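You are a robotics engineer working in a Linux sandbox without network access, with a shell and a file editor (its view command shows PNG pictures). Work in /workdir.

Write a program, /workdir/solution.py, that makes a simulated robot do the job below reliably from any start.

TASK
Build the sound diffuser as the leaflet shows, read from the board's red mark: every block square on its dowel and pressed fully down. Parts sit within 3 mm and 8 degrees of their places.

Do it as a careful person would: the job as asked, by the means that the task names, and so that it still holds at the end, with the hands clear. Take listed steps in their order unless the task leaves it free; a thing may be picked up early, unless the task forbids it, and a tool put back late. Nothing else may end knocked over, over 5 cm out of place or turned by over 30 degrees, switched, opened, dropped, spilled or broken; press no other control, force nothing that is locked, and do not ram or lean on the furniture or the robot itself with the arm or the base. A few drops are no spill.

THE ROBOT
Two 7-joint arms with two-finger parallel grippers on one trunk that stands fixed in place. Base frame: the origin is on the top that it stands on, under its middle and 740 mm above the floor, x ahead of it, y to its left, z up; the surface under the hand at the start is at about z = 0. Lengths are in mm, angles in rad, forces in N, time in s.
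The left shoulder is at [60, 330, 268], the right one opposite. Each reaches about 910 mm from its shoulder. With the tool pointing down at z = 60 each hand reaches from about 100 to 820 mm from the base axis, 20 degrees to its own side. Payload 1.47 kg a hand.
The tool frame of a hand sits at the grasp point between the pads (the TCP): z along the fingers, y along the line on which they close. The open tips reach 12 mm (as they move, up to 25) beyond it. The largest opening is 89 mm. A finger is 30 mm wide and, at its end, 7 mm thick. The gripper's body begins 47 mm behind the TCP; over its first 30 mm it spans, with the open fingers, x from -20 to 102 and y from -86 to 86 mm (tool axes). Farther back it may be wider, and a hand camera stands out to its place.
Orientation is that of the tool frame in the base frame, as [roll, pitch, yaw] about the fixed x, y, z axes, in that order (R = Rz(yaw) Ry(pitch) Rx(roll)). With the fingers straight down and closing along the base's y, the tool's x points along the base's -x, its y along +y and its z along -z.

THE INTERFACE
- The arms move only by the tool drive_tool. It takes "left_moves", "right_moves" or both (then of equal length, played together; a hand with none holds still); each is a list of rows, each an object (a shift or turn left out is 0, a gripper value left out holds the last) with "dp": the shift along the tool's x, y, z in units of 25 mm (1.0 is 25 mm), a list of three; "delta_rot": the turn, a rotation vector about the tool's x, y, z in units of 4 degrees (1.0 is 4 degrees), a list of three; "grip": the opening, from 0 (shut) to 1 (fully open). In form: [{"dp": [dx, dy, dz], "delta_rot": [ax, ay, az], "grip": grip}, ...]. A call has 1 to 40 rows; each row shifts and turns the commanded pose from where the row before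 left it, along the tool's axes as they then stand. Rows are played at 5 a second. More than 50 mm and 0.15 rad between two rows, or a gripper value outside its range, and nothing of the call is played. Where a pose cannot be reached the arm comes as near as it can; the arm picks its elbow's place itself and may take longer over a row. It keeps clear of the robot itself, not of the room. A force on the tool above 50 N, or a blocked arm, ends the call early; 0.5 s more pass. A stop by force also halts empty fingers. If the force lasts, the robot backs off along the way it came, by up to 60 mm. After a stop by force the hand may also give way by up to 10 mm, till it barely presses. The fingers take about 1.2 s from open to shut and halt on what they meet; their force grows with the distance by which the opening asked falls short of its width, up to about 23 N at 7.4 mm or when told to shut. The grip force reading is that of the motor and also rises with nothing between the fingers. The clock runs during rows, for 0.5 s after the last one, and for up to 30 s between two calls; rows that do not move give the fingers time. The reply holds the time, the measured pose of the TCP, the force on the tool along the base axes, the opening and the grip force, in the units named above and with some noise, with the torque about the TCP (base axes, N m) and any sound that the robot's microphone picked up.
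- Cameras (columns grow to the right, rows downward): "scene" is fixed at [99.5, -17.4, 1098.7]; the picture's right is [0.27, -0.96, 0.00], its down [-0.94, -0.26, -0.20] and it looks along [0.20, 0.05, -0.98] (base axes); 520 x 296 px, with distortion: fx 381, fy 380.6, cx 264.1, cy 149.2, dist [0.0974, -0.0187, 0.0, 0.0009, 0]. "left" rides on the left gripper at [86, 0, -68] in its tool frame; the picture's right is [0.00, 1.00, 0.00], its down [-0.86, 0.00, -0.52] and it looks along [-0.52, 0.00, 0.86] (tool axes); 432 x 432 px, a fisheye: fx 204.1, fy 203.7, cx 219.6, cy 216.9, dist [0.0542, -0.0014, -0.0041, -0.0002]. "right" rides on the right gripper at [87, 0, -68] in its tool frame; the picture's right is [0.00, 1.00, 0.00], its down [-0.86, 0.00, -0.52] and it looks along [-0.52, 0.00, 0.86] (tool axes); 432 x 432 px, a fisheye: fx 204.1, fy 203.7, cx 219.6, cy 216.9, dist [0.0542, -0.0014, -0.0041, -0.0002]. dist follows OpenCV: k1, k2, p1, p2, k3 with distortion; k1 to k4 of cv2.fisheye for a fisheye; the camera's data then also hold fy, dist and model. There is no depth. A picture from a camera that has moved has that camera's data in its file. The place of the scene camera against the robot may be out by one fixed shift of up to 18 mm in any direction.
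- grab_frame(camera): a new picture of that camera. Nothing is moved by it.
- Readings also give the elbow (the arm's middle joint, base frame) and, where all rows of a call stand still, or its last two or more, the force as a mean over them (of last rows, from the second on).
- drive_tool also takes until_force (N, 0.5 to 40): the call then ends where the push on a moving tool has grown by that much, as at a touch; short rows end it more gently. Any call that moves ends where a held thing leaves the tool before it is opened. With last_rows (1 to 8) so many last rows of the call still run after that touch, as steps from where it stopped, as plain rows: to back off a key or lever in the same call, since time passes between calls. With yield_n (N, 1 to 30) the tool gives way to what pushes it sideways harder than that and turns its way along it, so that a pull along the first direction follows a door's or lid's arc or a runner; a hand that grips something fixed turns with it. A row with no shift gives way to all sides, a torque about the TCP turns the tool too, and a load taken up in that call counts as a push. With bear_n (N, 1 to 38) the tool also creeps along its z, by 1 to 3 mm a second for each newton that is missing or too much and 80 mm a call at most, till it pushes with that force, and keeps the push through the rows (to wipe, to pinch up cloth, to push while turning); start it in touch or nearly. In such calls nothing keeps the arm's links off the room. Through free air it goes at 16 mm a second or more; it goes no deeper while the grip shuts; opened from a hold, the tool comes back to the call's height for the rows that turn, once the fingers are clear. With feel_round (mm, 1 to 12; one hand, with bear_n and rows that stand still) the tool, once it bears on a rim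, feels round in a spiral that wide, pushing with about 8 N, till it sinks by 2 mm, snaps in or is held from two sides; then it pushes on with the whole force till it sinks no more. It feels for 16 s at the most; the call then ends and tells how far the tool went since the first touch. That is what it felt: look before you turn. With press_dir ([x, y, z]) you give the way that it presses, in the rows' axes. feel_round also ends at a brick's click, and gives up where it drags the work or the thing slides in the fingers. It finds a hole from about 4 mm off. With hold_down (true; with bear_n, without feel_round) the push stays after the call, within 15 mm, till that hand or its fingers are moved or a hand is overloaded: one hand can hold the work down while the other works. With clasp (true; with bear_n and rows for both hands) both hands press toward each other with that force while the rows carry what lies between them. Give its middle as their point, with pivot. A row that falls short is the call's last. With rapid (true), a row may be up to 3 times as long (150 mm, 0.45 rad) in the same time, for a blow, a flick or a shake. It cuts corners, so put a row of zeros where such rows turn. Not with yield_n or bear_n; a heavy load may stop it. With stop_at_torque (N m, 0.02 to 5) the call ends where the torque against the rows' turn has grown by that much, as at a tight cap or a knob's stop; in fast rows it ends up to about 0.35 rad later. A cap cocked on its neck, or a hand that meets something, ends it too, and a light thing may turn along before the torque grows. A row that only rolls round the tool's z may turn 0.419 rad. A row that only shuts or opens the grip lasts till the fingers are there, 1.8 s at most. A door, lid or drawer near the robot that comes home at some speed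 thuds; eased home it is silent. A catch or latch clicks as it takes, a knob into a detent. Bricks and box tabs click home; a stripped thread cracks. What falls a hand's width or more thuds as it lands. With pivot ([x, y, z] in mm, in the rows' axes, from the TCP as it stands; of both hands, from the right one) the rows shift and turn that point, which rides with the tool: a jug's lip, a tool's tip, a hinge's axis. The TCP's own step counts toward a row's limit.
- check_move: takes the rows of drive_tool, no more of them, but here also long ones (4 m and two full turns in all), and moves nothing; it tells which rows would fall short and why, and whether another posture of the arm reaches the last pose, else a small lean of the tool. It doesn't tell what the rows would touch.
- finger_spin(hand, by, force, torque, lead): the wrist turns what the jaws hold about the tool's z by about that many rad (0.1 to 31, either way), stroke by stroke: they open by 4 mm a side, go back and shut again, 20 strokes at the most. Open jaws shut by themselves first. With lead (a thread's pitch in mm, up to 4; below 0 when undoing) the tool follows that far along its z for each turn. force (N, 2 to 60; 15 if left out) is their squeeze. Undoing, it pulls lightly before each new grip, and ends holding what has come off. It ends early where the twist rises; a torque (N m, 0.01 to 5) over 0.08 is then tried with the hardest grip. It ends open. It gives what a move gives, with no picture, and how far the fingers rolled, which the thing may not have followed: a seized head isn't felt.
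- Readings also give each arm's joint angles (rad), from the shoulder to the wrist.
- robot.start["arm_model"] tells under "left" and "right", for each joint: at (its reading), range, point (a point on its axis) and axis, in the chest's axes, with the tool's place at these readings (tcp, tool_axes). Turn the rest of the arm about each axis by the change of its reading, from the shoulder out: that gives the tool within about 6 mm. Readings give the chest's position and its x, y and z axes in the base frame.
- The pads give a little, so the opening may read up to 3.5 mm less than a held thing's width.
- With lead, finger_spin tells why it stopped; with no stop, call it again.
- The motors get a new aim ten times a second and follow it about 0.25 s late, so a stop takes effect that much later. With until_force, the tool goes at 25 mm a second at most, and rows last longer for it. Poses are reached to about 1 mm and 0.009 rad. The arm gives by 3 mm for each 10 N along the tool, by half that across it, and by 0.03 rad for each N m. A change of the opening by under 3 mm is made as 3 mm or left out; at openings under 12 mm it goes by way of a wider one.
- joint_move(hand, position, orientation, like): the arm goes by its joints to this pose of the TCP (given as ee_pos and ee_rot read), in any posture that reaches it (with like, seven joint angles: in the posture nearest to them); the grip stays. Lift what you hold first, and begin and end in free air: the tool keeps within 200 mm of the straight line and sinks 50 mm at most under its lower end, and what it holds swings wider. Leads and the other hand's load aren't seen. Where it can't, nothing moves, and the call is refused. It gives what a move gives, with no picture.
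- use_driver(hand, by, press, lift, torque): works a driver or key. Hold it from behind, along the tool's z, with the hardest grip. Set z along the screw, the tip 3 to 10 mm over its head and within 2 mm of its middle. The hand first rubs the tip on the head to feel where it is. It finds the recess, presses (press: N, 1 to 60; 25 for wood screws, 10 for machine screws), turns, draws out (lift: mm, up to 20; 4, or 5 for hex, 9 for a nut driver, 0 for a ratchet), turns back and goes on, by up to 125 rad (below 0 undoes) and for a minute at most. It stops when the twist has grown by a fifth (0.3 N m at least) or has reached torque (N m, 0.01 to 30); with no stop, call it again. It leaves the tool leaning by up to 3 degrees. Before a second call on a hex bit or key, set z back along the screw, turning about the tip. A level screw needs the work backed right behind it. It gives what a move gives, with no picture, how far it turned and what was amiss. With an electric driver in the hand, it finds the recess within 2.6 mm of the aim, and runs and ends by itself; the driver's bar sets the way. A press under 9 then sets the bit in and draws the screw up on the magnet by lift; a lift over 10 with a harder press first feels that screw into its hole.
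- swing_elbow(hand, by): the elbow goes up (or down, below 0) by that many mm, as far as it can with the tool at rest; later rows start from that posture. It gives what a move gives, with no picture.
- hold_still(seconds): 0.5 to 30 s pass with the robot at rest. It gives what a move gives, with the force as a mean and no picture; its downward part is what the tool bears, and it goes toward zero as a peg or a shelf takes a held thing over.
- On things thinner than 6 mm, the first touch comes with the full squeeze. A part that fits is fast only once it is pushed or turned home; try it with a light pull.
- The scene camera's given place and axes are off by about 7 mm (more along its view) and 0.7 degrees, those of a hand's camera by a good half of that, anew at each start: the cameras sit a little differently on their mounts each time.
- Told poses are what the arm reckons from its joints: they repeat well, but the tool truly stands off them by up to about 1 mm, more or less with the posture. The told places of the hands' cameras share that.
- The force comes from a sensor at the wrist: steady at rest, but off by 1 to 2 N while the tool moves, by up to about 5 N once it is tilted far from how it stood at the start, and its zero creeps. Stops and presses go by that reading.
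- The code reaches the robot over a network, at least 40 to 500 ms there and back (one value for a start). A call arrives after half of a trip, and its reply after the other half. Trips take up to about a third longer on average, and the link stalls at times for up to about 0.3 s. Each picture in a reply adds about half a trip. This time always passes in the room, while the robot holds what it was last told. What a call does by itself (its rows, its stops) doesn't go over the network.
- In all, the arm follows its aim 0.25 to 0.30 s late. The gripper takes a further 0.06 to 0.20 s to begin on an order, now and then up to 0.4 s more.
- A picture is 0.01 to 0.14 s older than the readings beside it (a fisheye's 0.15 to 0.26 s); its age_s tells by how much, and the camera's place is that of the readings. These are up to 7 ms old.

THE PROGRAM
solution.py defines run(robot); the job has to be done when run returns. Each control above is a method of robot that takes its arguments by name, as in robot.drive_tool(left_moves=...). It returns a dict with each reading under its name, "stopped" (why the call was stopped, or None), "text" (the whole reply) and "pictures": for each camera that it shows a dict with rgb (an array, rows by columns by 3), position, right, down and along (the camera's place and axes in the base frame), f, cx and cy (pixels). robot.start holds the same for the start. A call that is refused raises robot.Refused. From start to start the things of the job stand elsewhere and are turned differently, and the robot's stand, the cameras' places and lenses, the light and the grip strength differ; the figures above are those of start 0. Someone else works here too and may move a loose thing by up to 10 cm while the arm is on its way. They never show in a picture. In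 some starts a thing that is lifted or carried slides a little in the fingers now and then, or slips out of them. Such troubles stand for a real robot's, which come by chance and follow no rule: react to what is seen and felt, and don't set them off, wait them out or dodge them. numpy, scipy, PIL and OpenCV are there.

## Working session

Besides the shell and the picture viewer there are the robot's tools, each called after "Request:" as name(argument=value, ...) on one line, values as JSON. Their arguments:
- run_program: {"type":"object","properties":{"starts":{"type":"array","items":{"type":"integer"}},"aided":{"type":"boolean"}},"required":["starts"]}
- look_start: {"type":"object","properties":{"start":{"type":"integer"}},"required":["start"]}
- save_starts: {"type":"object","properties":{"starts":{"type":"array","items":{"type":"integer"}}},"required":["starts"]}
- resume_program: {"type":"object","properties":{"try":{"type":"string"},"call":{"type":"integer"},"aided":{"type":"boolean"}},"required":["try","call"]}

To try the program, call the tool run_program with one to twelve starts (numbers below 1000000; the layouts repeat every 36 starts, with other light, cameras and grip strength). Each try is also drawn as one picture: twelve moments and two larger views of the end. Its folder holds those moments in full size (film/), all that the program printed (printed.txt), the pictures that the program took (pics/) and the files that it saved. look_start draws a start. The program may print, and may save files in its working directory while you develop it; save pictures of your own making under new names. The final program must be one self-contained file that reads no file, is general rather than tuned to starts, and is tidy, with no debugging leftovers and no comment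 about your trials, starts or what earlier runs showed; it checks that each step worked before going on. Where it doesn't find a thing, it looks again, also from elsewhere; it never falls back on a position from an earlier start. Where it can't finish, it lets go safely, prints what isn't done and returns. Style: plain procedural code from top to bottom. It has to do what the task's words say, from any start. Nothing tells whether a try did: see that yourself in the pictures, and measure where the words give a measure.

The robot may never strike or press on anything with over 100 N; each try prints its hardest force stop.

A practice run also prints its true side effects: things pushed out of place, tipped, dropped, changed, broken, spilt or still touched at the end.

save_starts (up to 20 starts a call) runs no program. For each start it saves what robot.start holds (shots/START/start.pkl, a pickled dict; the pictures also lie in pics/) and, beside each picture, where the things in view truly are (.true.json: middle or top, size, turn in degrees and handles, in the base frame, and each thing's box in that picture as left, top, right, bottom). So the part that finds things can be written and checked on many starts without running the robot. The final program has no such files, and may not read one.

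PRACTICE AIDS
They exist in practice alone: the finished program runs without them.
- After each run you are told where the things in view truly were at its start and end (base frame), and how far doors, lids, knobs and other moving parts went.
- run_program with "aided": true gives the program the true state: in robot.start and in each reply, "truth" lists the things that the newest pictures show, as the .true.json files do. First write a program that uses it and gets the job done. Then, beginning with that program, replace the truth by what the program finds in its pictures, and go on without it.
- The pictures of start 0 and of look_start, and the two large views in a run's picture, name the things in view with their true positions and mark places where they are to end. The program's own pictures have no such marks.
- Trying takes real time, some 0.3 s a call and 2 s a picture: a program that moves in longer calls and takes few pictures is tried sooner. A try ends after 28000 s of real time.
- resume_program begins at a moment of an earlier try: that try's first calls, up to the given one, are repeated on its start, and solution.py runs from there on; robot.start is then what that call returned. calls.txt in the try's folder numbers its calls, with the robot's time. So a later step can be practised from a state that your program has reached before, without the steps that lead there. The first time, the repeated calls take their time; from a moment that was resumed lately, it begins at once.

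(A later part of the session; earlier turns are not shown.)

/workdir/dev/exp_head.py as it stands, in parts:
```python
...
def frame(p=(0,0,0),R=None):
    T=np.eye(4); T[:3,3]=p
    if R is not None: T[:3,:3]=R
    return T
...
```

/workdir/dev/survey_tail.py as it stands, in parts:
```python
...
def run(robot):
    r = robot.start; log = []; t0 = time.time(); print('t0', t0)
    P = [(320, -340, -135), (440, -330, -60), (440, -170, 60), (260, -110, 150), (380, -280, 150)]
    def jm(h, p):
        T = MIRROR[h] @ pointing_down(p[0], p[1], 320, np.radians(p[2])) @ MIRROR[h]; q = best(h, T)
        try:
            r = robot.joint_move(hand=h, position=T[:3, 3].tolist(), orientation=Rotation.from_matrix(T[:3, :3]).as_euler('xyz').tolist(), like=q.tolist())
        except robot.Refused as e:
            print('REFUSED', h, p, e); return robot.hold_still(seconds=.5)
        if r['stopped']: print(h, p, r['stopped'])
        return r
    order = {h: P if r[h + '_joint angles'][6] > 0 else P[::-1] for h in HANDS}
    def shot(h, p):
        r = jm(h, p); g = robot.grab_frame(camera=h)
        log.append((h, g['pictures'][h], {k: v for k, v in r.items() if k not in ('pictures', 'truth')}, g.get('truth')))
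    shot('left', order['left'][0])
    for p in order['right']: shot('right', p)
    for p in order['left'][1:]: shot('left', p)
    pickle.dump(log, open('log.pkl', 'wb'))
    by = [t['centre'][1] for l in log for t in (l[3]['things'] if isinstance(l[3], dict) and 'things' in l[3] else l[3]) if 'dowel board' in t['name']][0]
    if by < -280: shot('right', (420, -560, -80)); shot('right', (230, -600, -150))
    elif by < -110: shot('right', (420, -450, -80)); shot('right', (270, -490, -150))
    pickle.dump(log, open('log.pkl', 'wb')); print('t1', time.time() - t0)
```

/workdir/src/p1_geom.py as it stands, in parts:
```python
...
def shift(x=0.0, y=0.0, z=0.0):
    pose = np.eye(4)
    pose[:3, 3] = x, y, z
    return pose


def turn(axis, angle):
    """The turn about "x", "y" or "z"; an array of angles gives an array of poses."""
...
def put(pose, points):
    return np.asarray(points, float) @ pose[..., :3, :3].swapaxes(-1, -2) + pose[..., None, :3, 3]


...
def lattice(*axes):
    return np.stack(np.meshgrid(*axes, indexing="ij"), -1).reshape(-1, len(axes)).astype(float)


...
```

View /workdir/v/a.png

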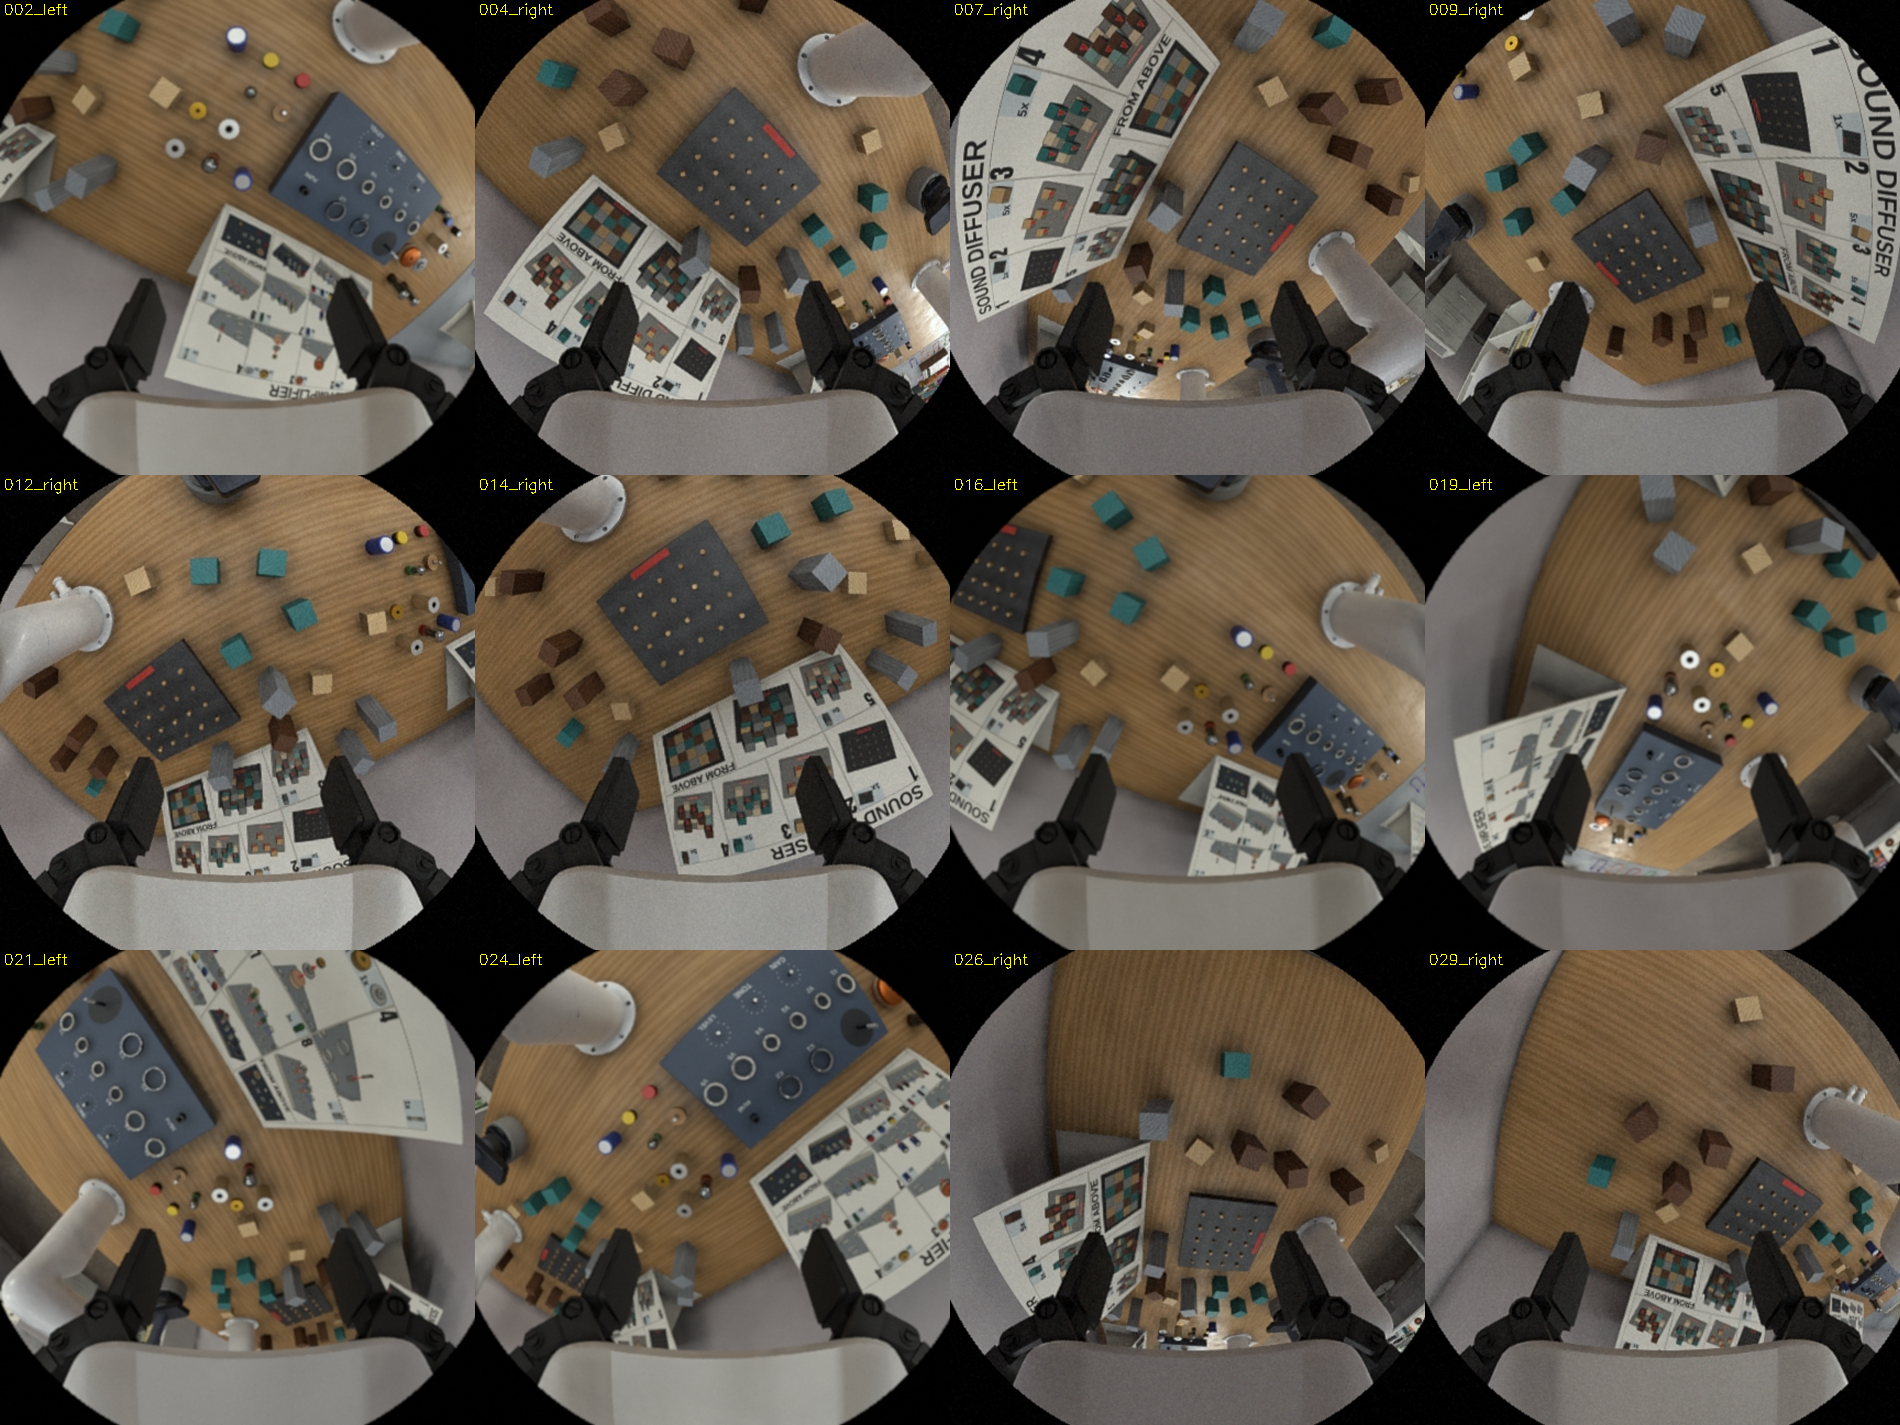

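```bash
cd /workdir/src && cat > p3_cam.py <<'EOF'
# ---------------------------------------------------------------- pictures

MOUNT = shift(86, 0, -68) @ turn("z", np.pi / 2) @ turn("x", np.radians(-31.16))


def told_pose(reading, hand):
    pose = shift(*reading[hand + "_ee_pos"])
    pose[:3, :3] = Rotation.from_euler("xyz", reading[hand + "_ee_rot"]).as_matrix()
    return pose


def camera_pose(view):
    return view["tool"] @ view["camera"]["mount"]


def through_lens(view, points):
    """The pixels of points that are given in the camera's frame."""
    lens, (k1, k2, k3, k4) = view["lens"], view["lens"]["dist"]
    off_axis = np.hypot(points[..., 0], points[..., 1]) + 1e-9
    angle = np.arctan2(off_axis, points[..., 2])
    a2 = angle * angle
    scale = view["camera"]["zoom"] * angle * (1 + a2 * (k1 + a2 * (k2 + a2 * (k3 + a2 * k4)))) / off_axis
    return points[..., :2] * scale[..., None] * [lens["f"], lens["fy"]] + [lens["cx"], lens["cy"]]


def project(view, points):
    return through_lens(view, put(inv(camera_pose(view)), points))


def sample(image, pixels):
    """Interpolates the image at an array of pixels; outside of the image the value is 0."""
    flat = pixels.reshape(-1, 2).astype(np.float32)
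    values = cv2.remap(image, np.resize(flat, (len(flat) // 256 + 1, 256, 2)), None, cv2.INTER_LINEAR)
    return values.reshape((-1,) + image.shape[2:])[:len(flat)].reshape(pixels.shape[:-1] + image.shape[2:])


EOF
cd ../dev && cat > ld.py <<'EOF'
import pickle,glob,time,json,os,sys
def load(*parts):
    return ''.join(open(glob.glob(f'/workdir/src/p{p}_*.py')[0]).read() for p in parts)
def logs():
    out={}
    for f in sorted(glob.glob('/workdir/runs/00[89]_*/log.pkl')+glob.glob('/workdir/runs/01[01]_*/log.pkl')):
        out[int(f.split('start')[1].split('/')[0])]=f
    return dict(sorted(out.items()))
def true_things(s,log=()):
    T=[]
    L=[t for c in ['scene','left','right'] for t in json.load(open(f'/workdir/shots/{s%36}/pics/000_{c}.true.json'))['things']]+[t for l in log for t in (l[3] or [])]
    for t in L:
        if not any(u['name']==t['name'] and abs(u['centre'][0]-t['centre'][0])+abs(u['centre'][1]-t['centre'][1])<5 for u in T): T.append(t)
    return T
EOF
cat > col1.py <<'EOF'
from ld import *
exec(load(1,2,3))
import matplotlib; matplotlib.use('Agg'); import matplotlib.pyplot as plt
D={}
mos=[]
for s,f in logs().items():
    log=pickle.load(open(f,'rb')); T=true_things(s,log)
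    G=lattice(np.arange(850,-150,-4),np.arange(700,-1100,-4),[0]); acc=[];W=[]
    for h,p,r,_ in log:
        v=dict(tool=told_pose(r,h),lens=p,camera=dict(mount=MOUNT,zoom=1)); im=p['rgb'].astype(np.float32)
        L=np.log(cv2.GaussianBlur(im,(0,0),.8)+4); c=np.dstack([L[...,0]-L[...,1],L[...,1]-L[...,2],L.mean(2)])
        wood=(c[...,0]>.15)&(c[...,1]>.25); t=np.median(c[wood],0)
        D.setdefault('med',[]).append(t[None])
        D.setdefault('wood',[]).append((c[wood]-t)[::3000])
        for th in T:
            if 'block' not in th['name'] and 'dowel' not in th['name']: continue
            P=np.array([th['centre'][:2]+[th['size'][2]],th['centre'][:2]+[2]]); uv=project(v,P); e=camera_pose(v)[:3,3]
            if (uv[:,1]<240).all() and (uv[:,1]>10).all() and (norm(uv-217,axis=1)<200).all() and norm((P[0]-e)[:2])<280:
                x=sample(c,uv)-t; D.setdefault(th['name'],[]).append(x[:1]); 
                if norm((P[0]-e)[:2])>150: D.setdefault(th['name']+'s',[]).append(x[1:])
        uv=project(v,G); acc.append(sample(im,uv)); W.append((uv[:,1]<250)*(uv[:,1]>0)*(abs(uv[:,0]-216)<214)*(norm(uv-217,axis=1)<230)/(norm(G-e,axis=1)))
    W=np.array(W); m=np.array(acc)[W.argmax(0),np.arange(len(G))]*(W.max(0)>0)[:,None]; m=np.ascontiguousarray(m.reshape(250,450,3)[...,::-1]).astype(np.uint8)
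    for x in range(0,900,100):
        for y in range(-1000,700,100): cv2.circle(m,((700-y)//4,(850-x)//4),1 if y else 2,(0,255,0),-1)
    cv2.putText(m,str(s),(5,20),0,.6,(0,255,255),2); mos.append(m); print(s,len(T),t.round(2))
cv2.imwrite('../v/a.png',np.vstack([np.hstack(mos[i:i+4]) for i in range(0,12,4)]))
fig,ax=plt.subplots(1,2,figsize=(18,9))
for k,c in [('wood','orange'),('beige block','y'),('teal block','c'),('brown block','brown'),('grey block','b'),('dowel board','k')]:
    for sfx,mk in (('','.'),('s','x')):
        if k+sfx in D:
            x=np.vstack(D[k+sfx]); ax[0].plot(x[:,0],x[:,1],mk,color=c,ms=4); ax[1].plot(x[:,0],x[:,2],mk,color=c,ms=4)
for a in ax:a.grid()
plt.tight_layout();plt.savefig('../v/b.png')
EOF
python3 col1.py
```

```text
Traceback (most recent call last):
  File "/workdir/dev/col1.py", line 3, in <module>
    import matplotlib; matplotlib.use('Agg'); import matplotlib.pyplot as plt
    ^^^^^^^^^^^^^^^^^
ModuleNotFoundError: No module named 'matplotlib'
```

```bash
cd /workdir/dev && python3 - <<'EOF'
s=open('col1.py').read().replace("import matplotlib; matplotlib.use('Agg'); import matplotlib.pyplot as plt\n","")
s=s[:s.index('fig,ax')]+'''
im=np.full((900,1800,3),255,np.uint8)
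def xy(x,k): return (int(k*900+520+x[0]*280),int(450-x[1+k]*300))
for k in (0,1):
    for g in np.arange(-1.5,1.3,.25):
        cv2.line(im,xy([g,-2,-2],k),xy([g,2,2],k),(220,220,220)); cv2.line(im,xy([-1.8,g,g],k),xy([1.2,g,g],k),(220,220,220))
        cv2.putText(im,'%.2f'%g,xy([g,-1.45,-1.45],k),0,.4,0); cv2.putText(im,'%.2f'%g,xy([-1.8,g,g],k),0,.4,0)
for k,c in [('wood',(0,150,255)),('beige block',(0,180,0)),('teal block',(200,200,0)),('brown block',(0,0,160)),('grey block',(255,0,0)),('dowel board',(0,0,0))]:
    for sfx in ('','s'):
        if k+sfx in D:
            for x in np.vstack(D[k+sfx]):
                for j in (0,1):
                    if sfx: cv2.drawMarker(im,xy(x,j),c,1,5)
                    else: cv2.circle(im,xy(x,j),2,c,-1)
cv2.imwrite('../v/b.png',im)
'''
open('col1.py','w').write(s)
EOF
python3 col1.py
```

```text
36 16 [0.29 0.37 4.77]
37 16 [0.25 0.34 4.49]
38 16 [0.26 0.38 4.36]
39 16 [0.24 0.33 4.66]
40 17 [0.25 0.35 4.65]
41 17 [0.22 0.37 4.35]
42 16 [0.31 0.43 4.62]
43 16 [0.24 0.36 4.47]
44 16 [0.25 0.37 4.35]
45 16 [0.23 0.41 4.73]
46 16 [0.27 0.44 4.54]
47 16 [0.27 0.39 4.47]
48 16 [0.24 0.38 4.66]
49 16 [0.3  0.39 4.65]
66 17 [0.27 0.36 4.45]
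```

View /workdir/v/a.png

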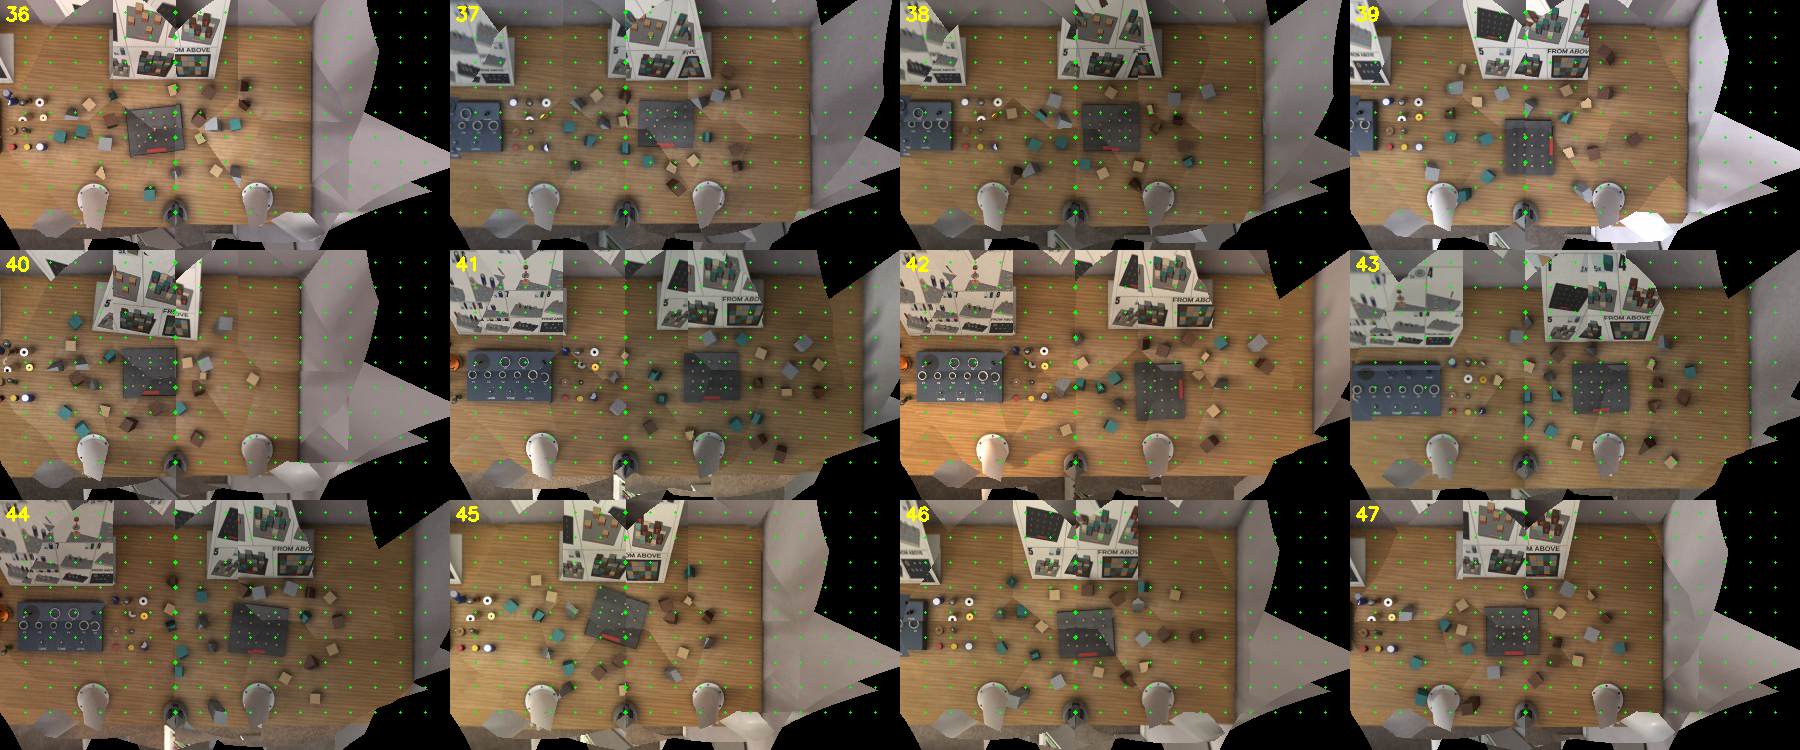

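View /workdir/v/b.png

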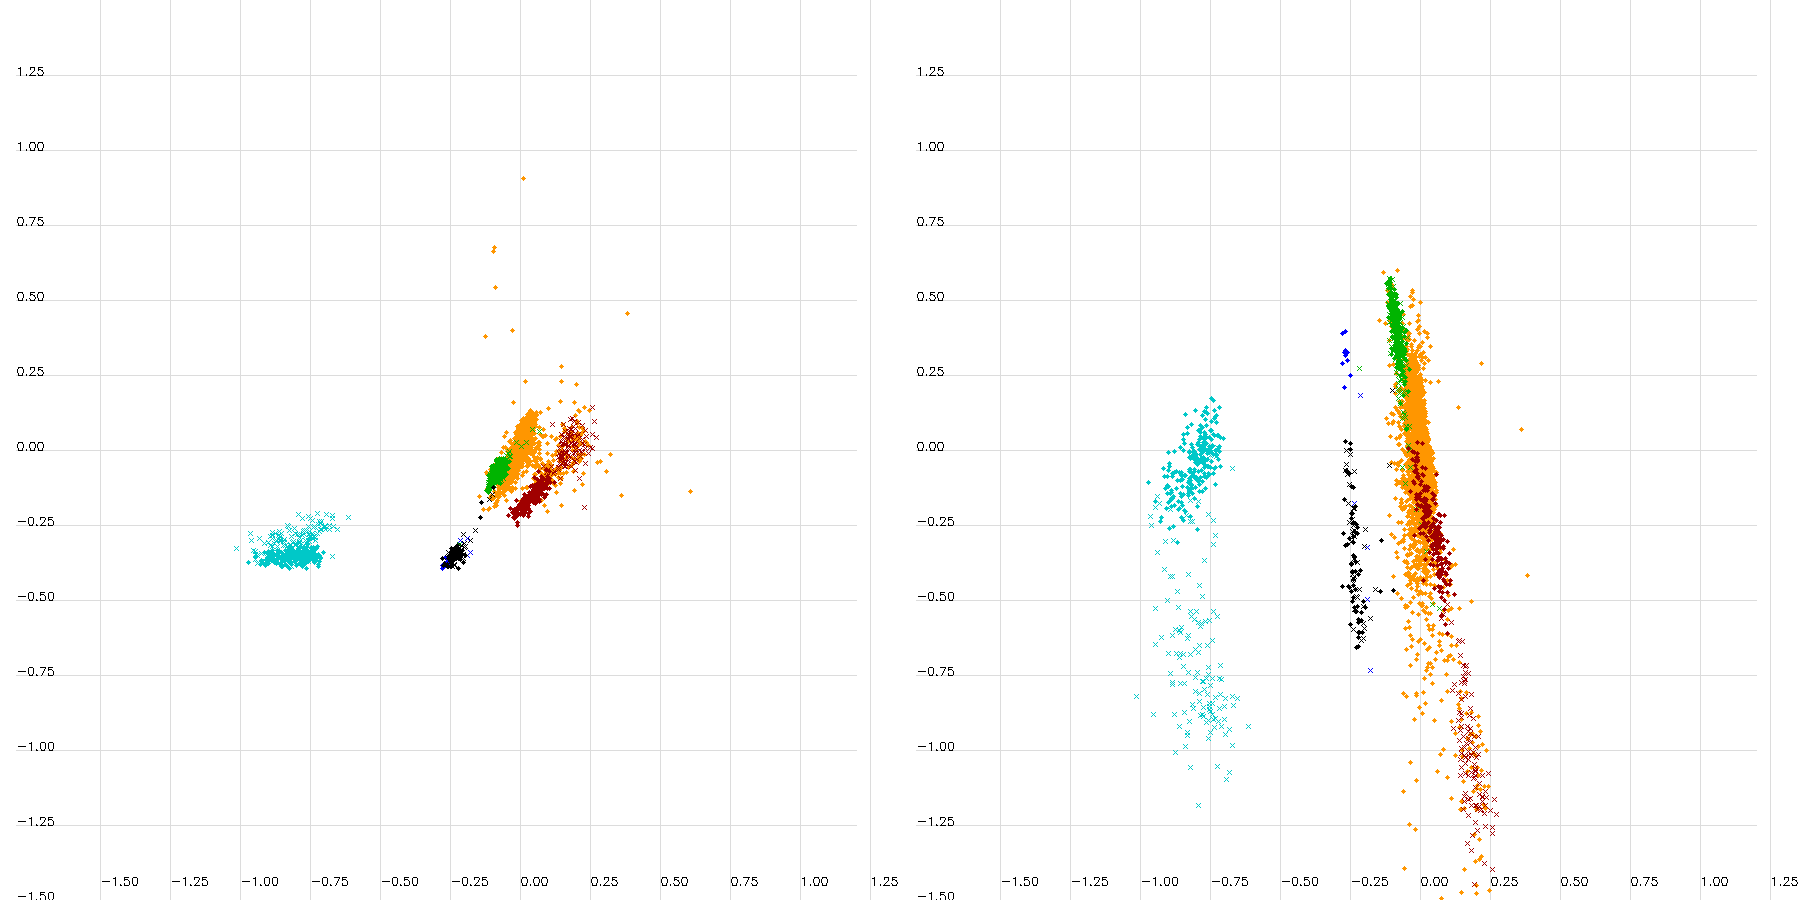

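```bash
cd /workdir/dev && cat > leaf1.py <<'EOF'
from ld import *
exec(load(1,2,3))
out=[]
for s,(x,y) in {43:(515,-305),40:(505,105),36:(535,50)}.items():
    log=pickle.load(open(logs()[s],'rb'))
    L=shift(x,y,0)@turn('y',np.radians(30))
    G=put(L,lattice([0],np.arange(260,-260,-1),np.arange(380,-20,-1))).reshape(520,400,3).transpose(1,0,2)
    sc=[]
    for h,p,r,_ in log:
        v=dict(tool=told_pose(r,h),lens=p,camera=dict(mount=MOUNT,zoom=1)); uv=project(v,G)
        sc.append((-((uv[...,1]<260)&(norm(uv-217,axis=2)<215)).mean()/norm(camera_pose(v)[:3,3]-G[200,260]),sample(p['rgb'],uv)[...,::-1]))
    sc.sort(key=lambda a:a[0]); row=[]
    for _,im in sc[:4]:
        im=np.ascontiguousarray(im)
        for a in range(10,520,50):
            for b in range(30,400,50): cv2.circle(im,(a,b),1,(0,255,0),-1)
        row.append(im)
    out.append(np.hstack(row))
cv2.imwrite('../v/a.png',np.vstack(out))
EOF
python3 leaf1.py
```

```text
(no output)
```

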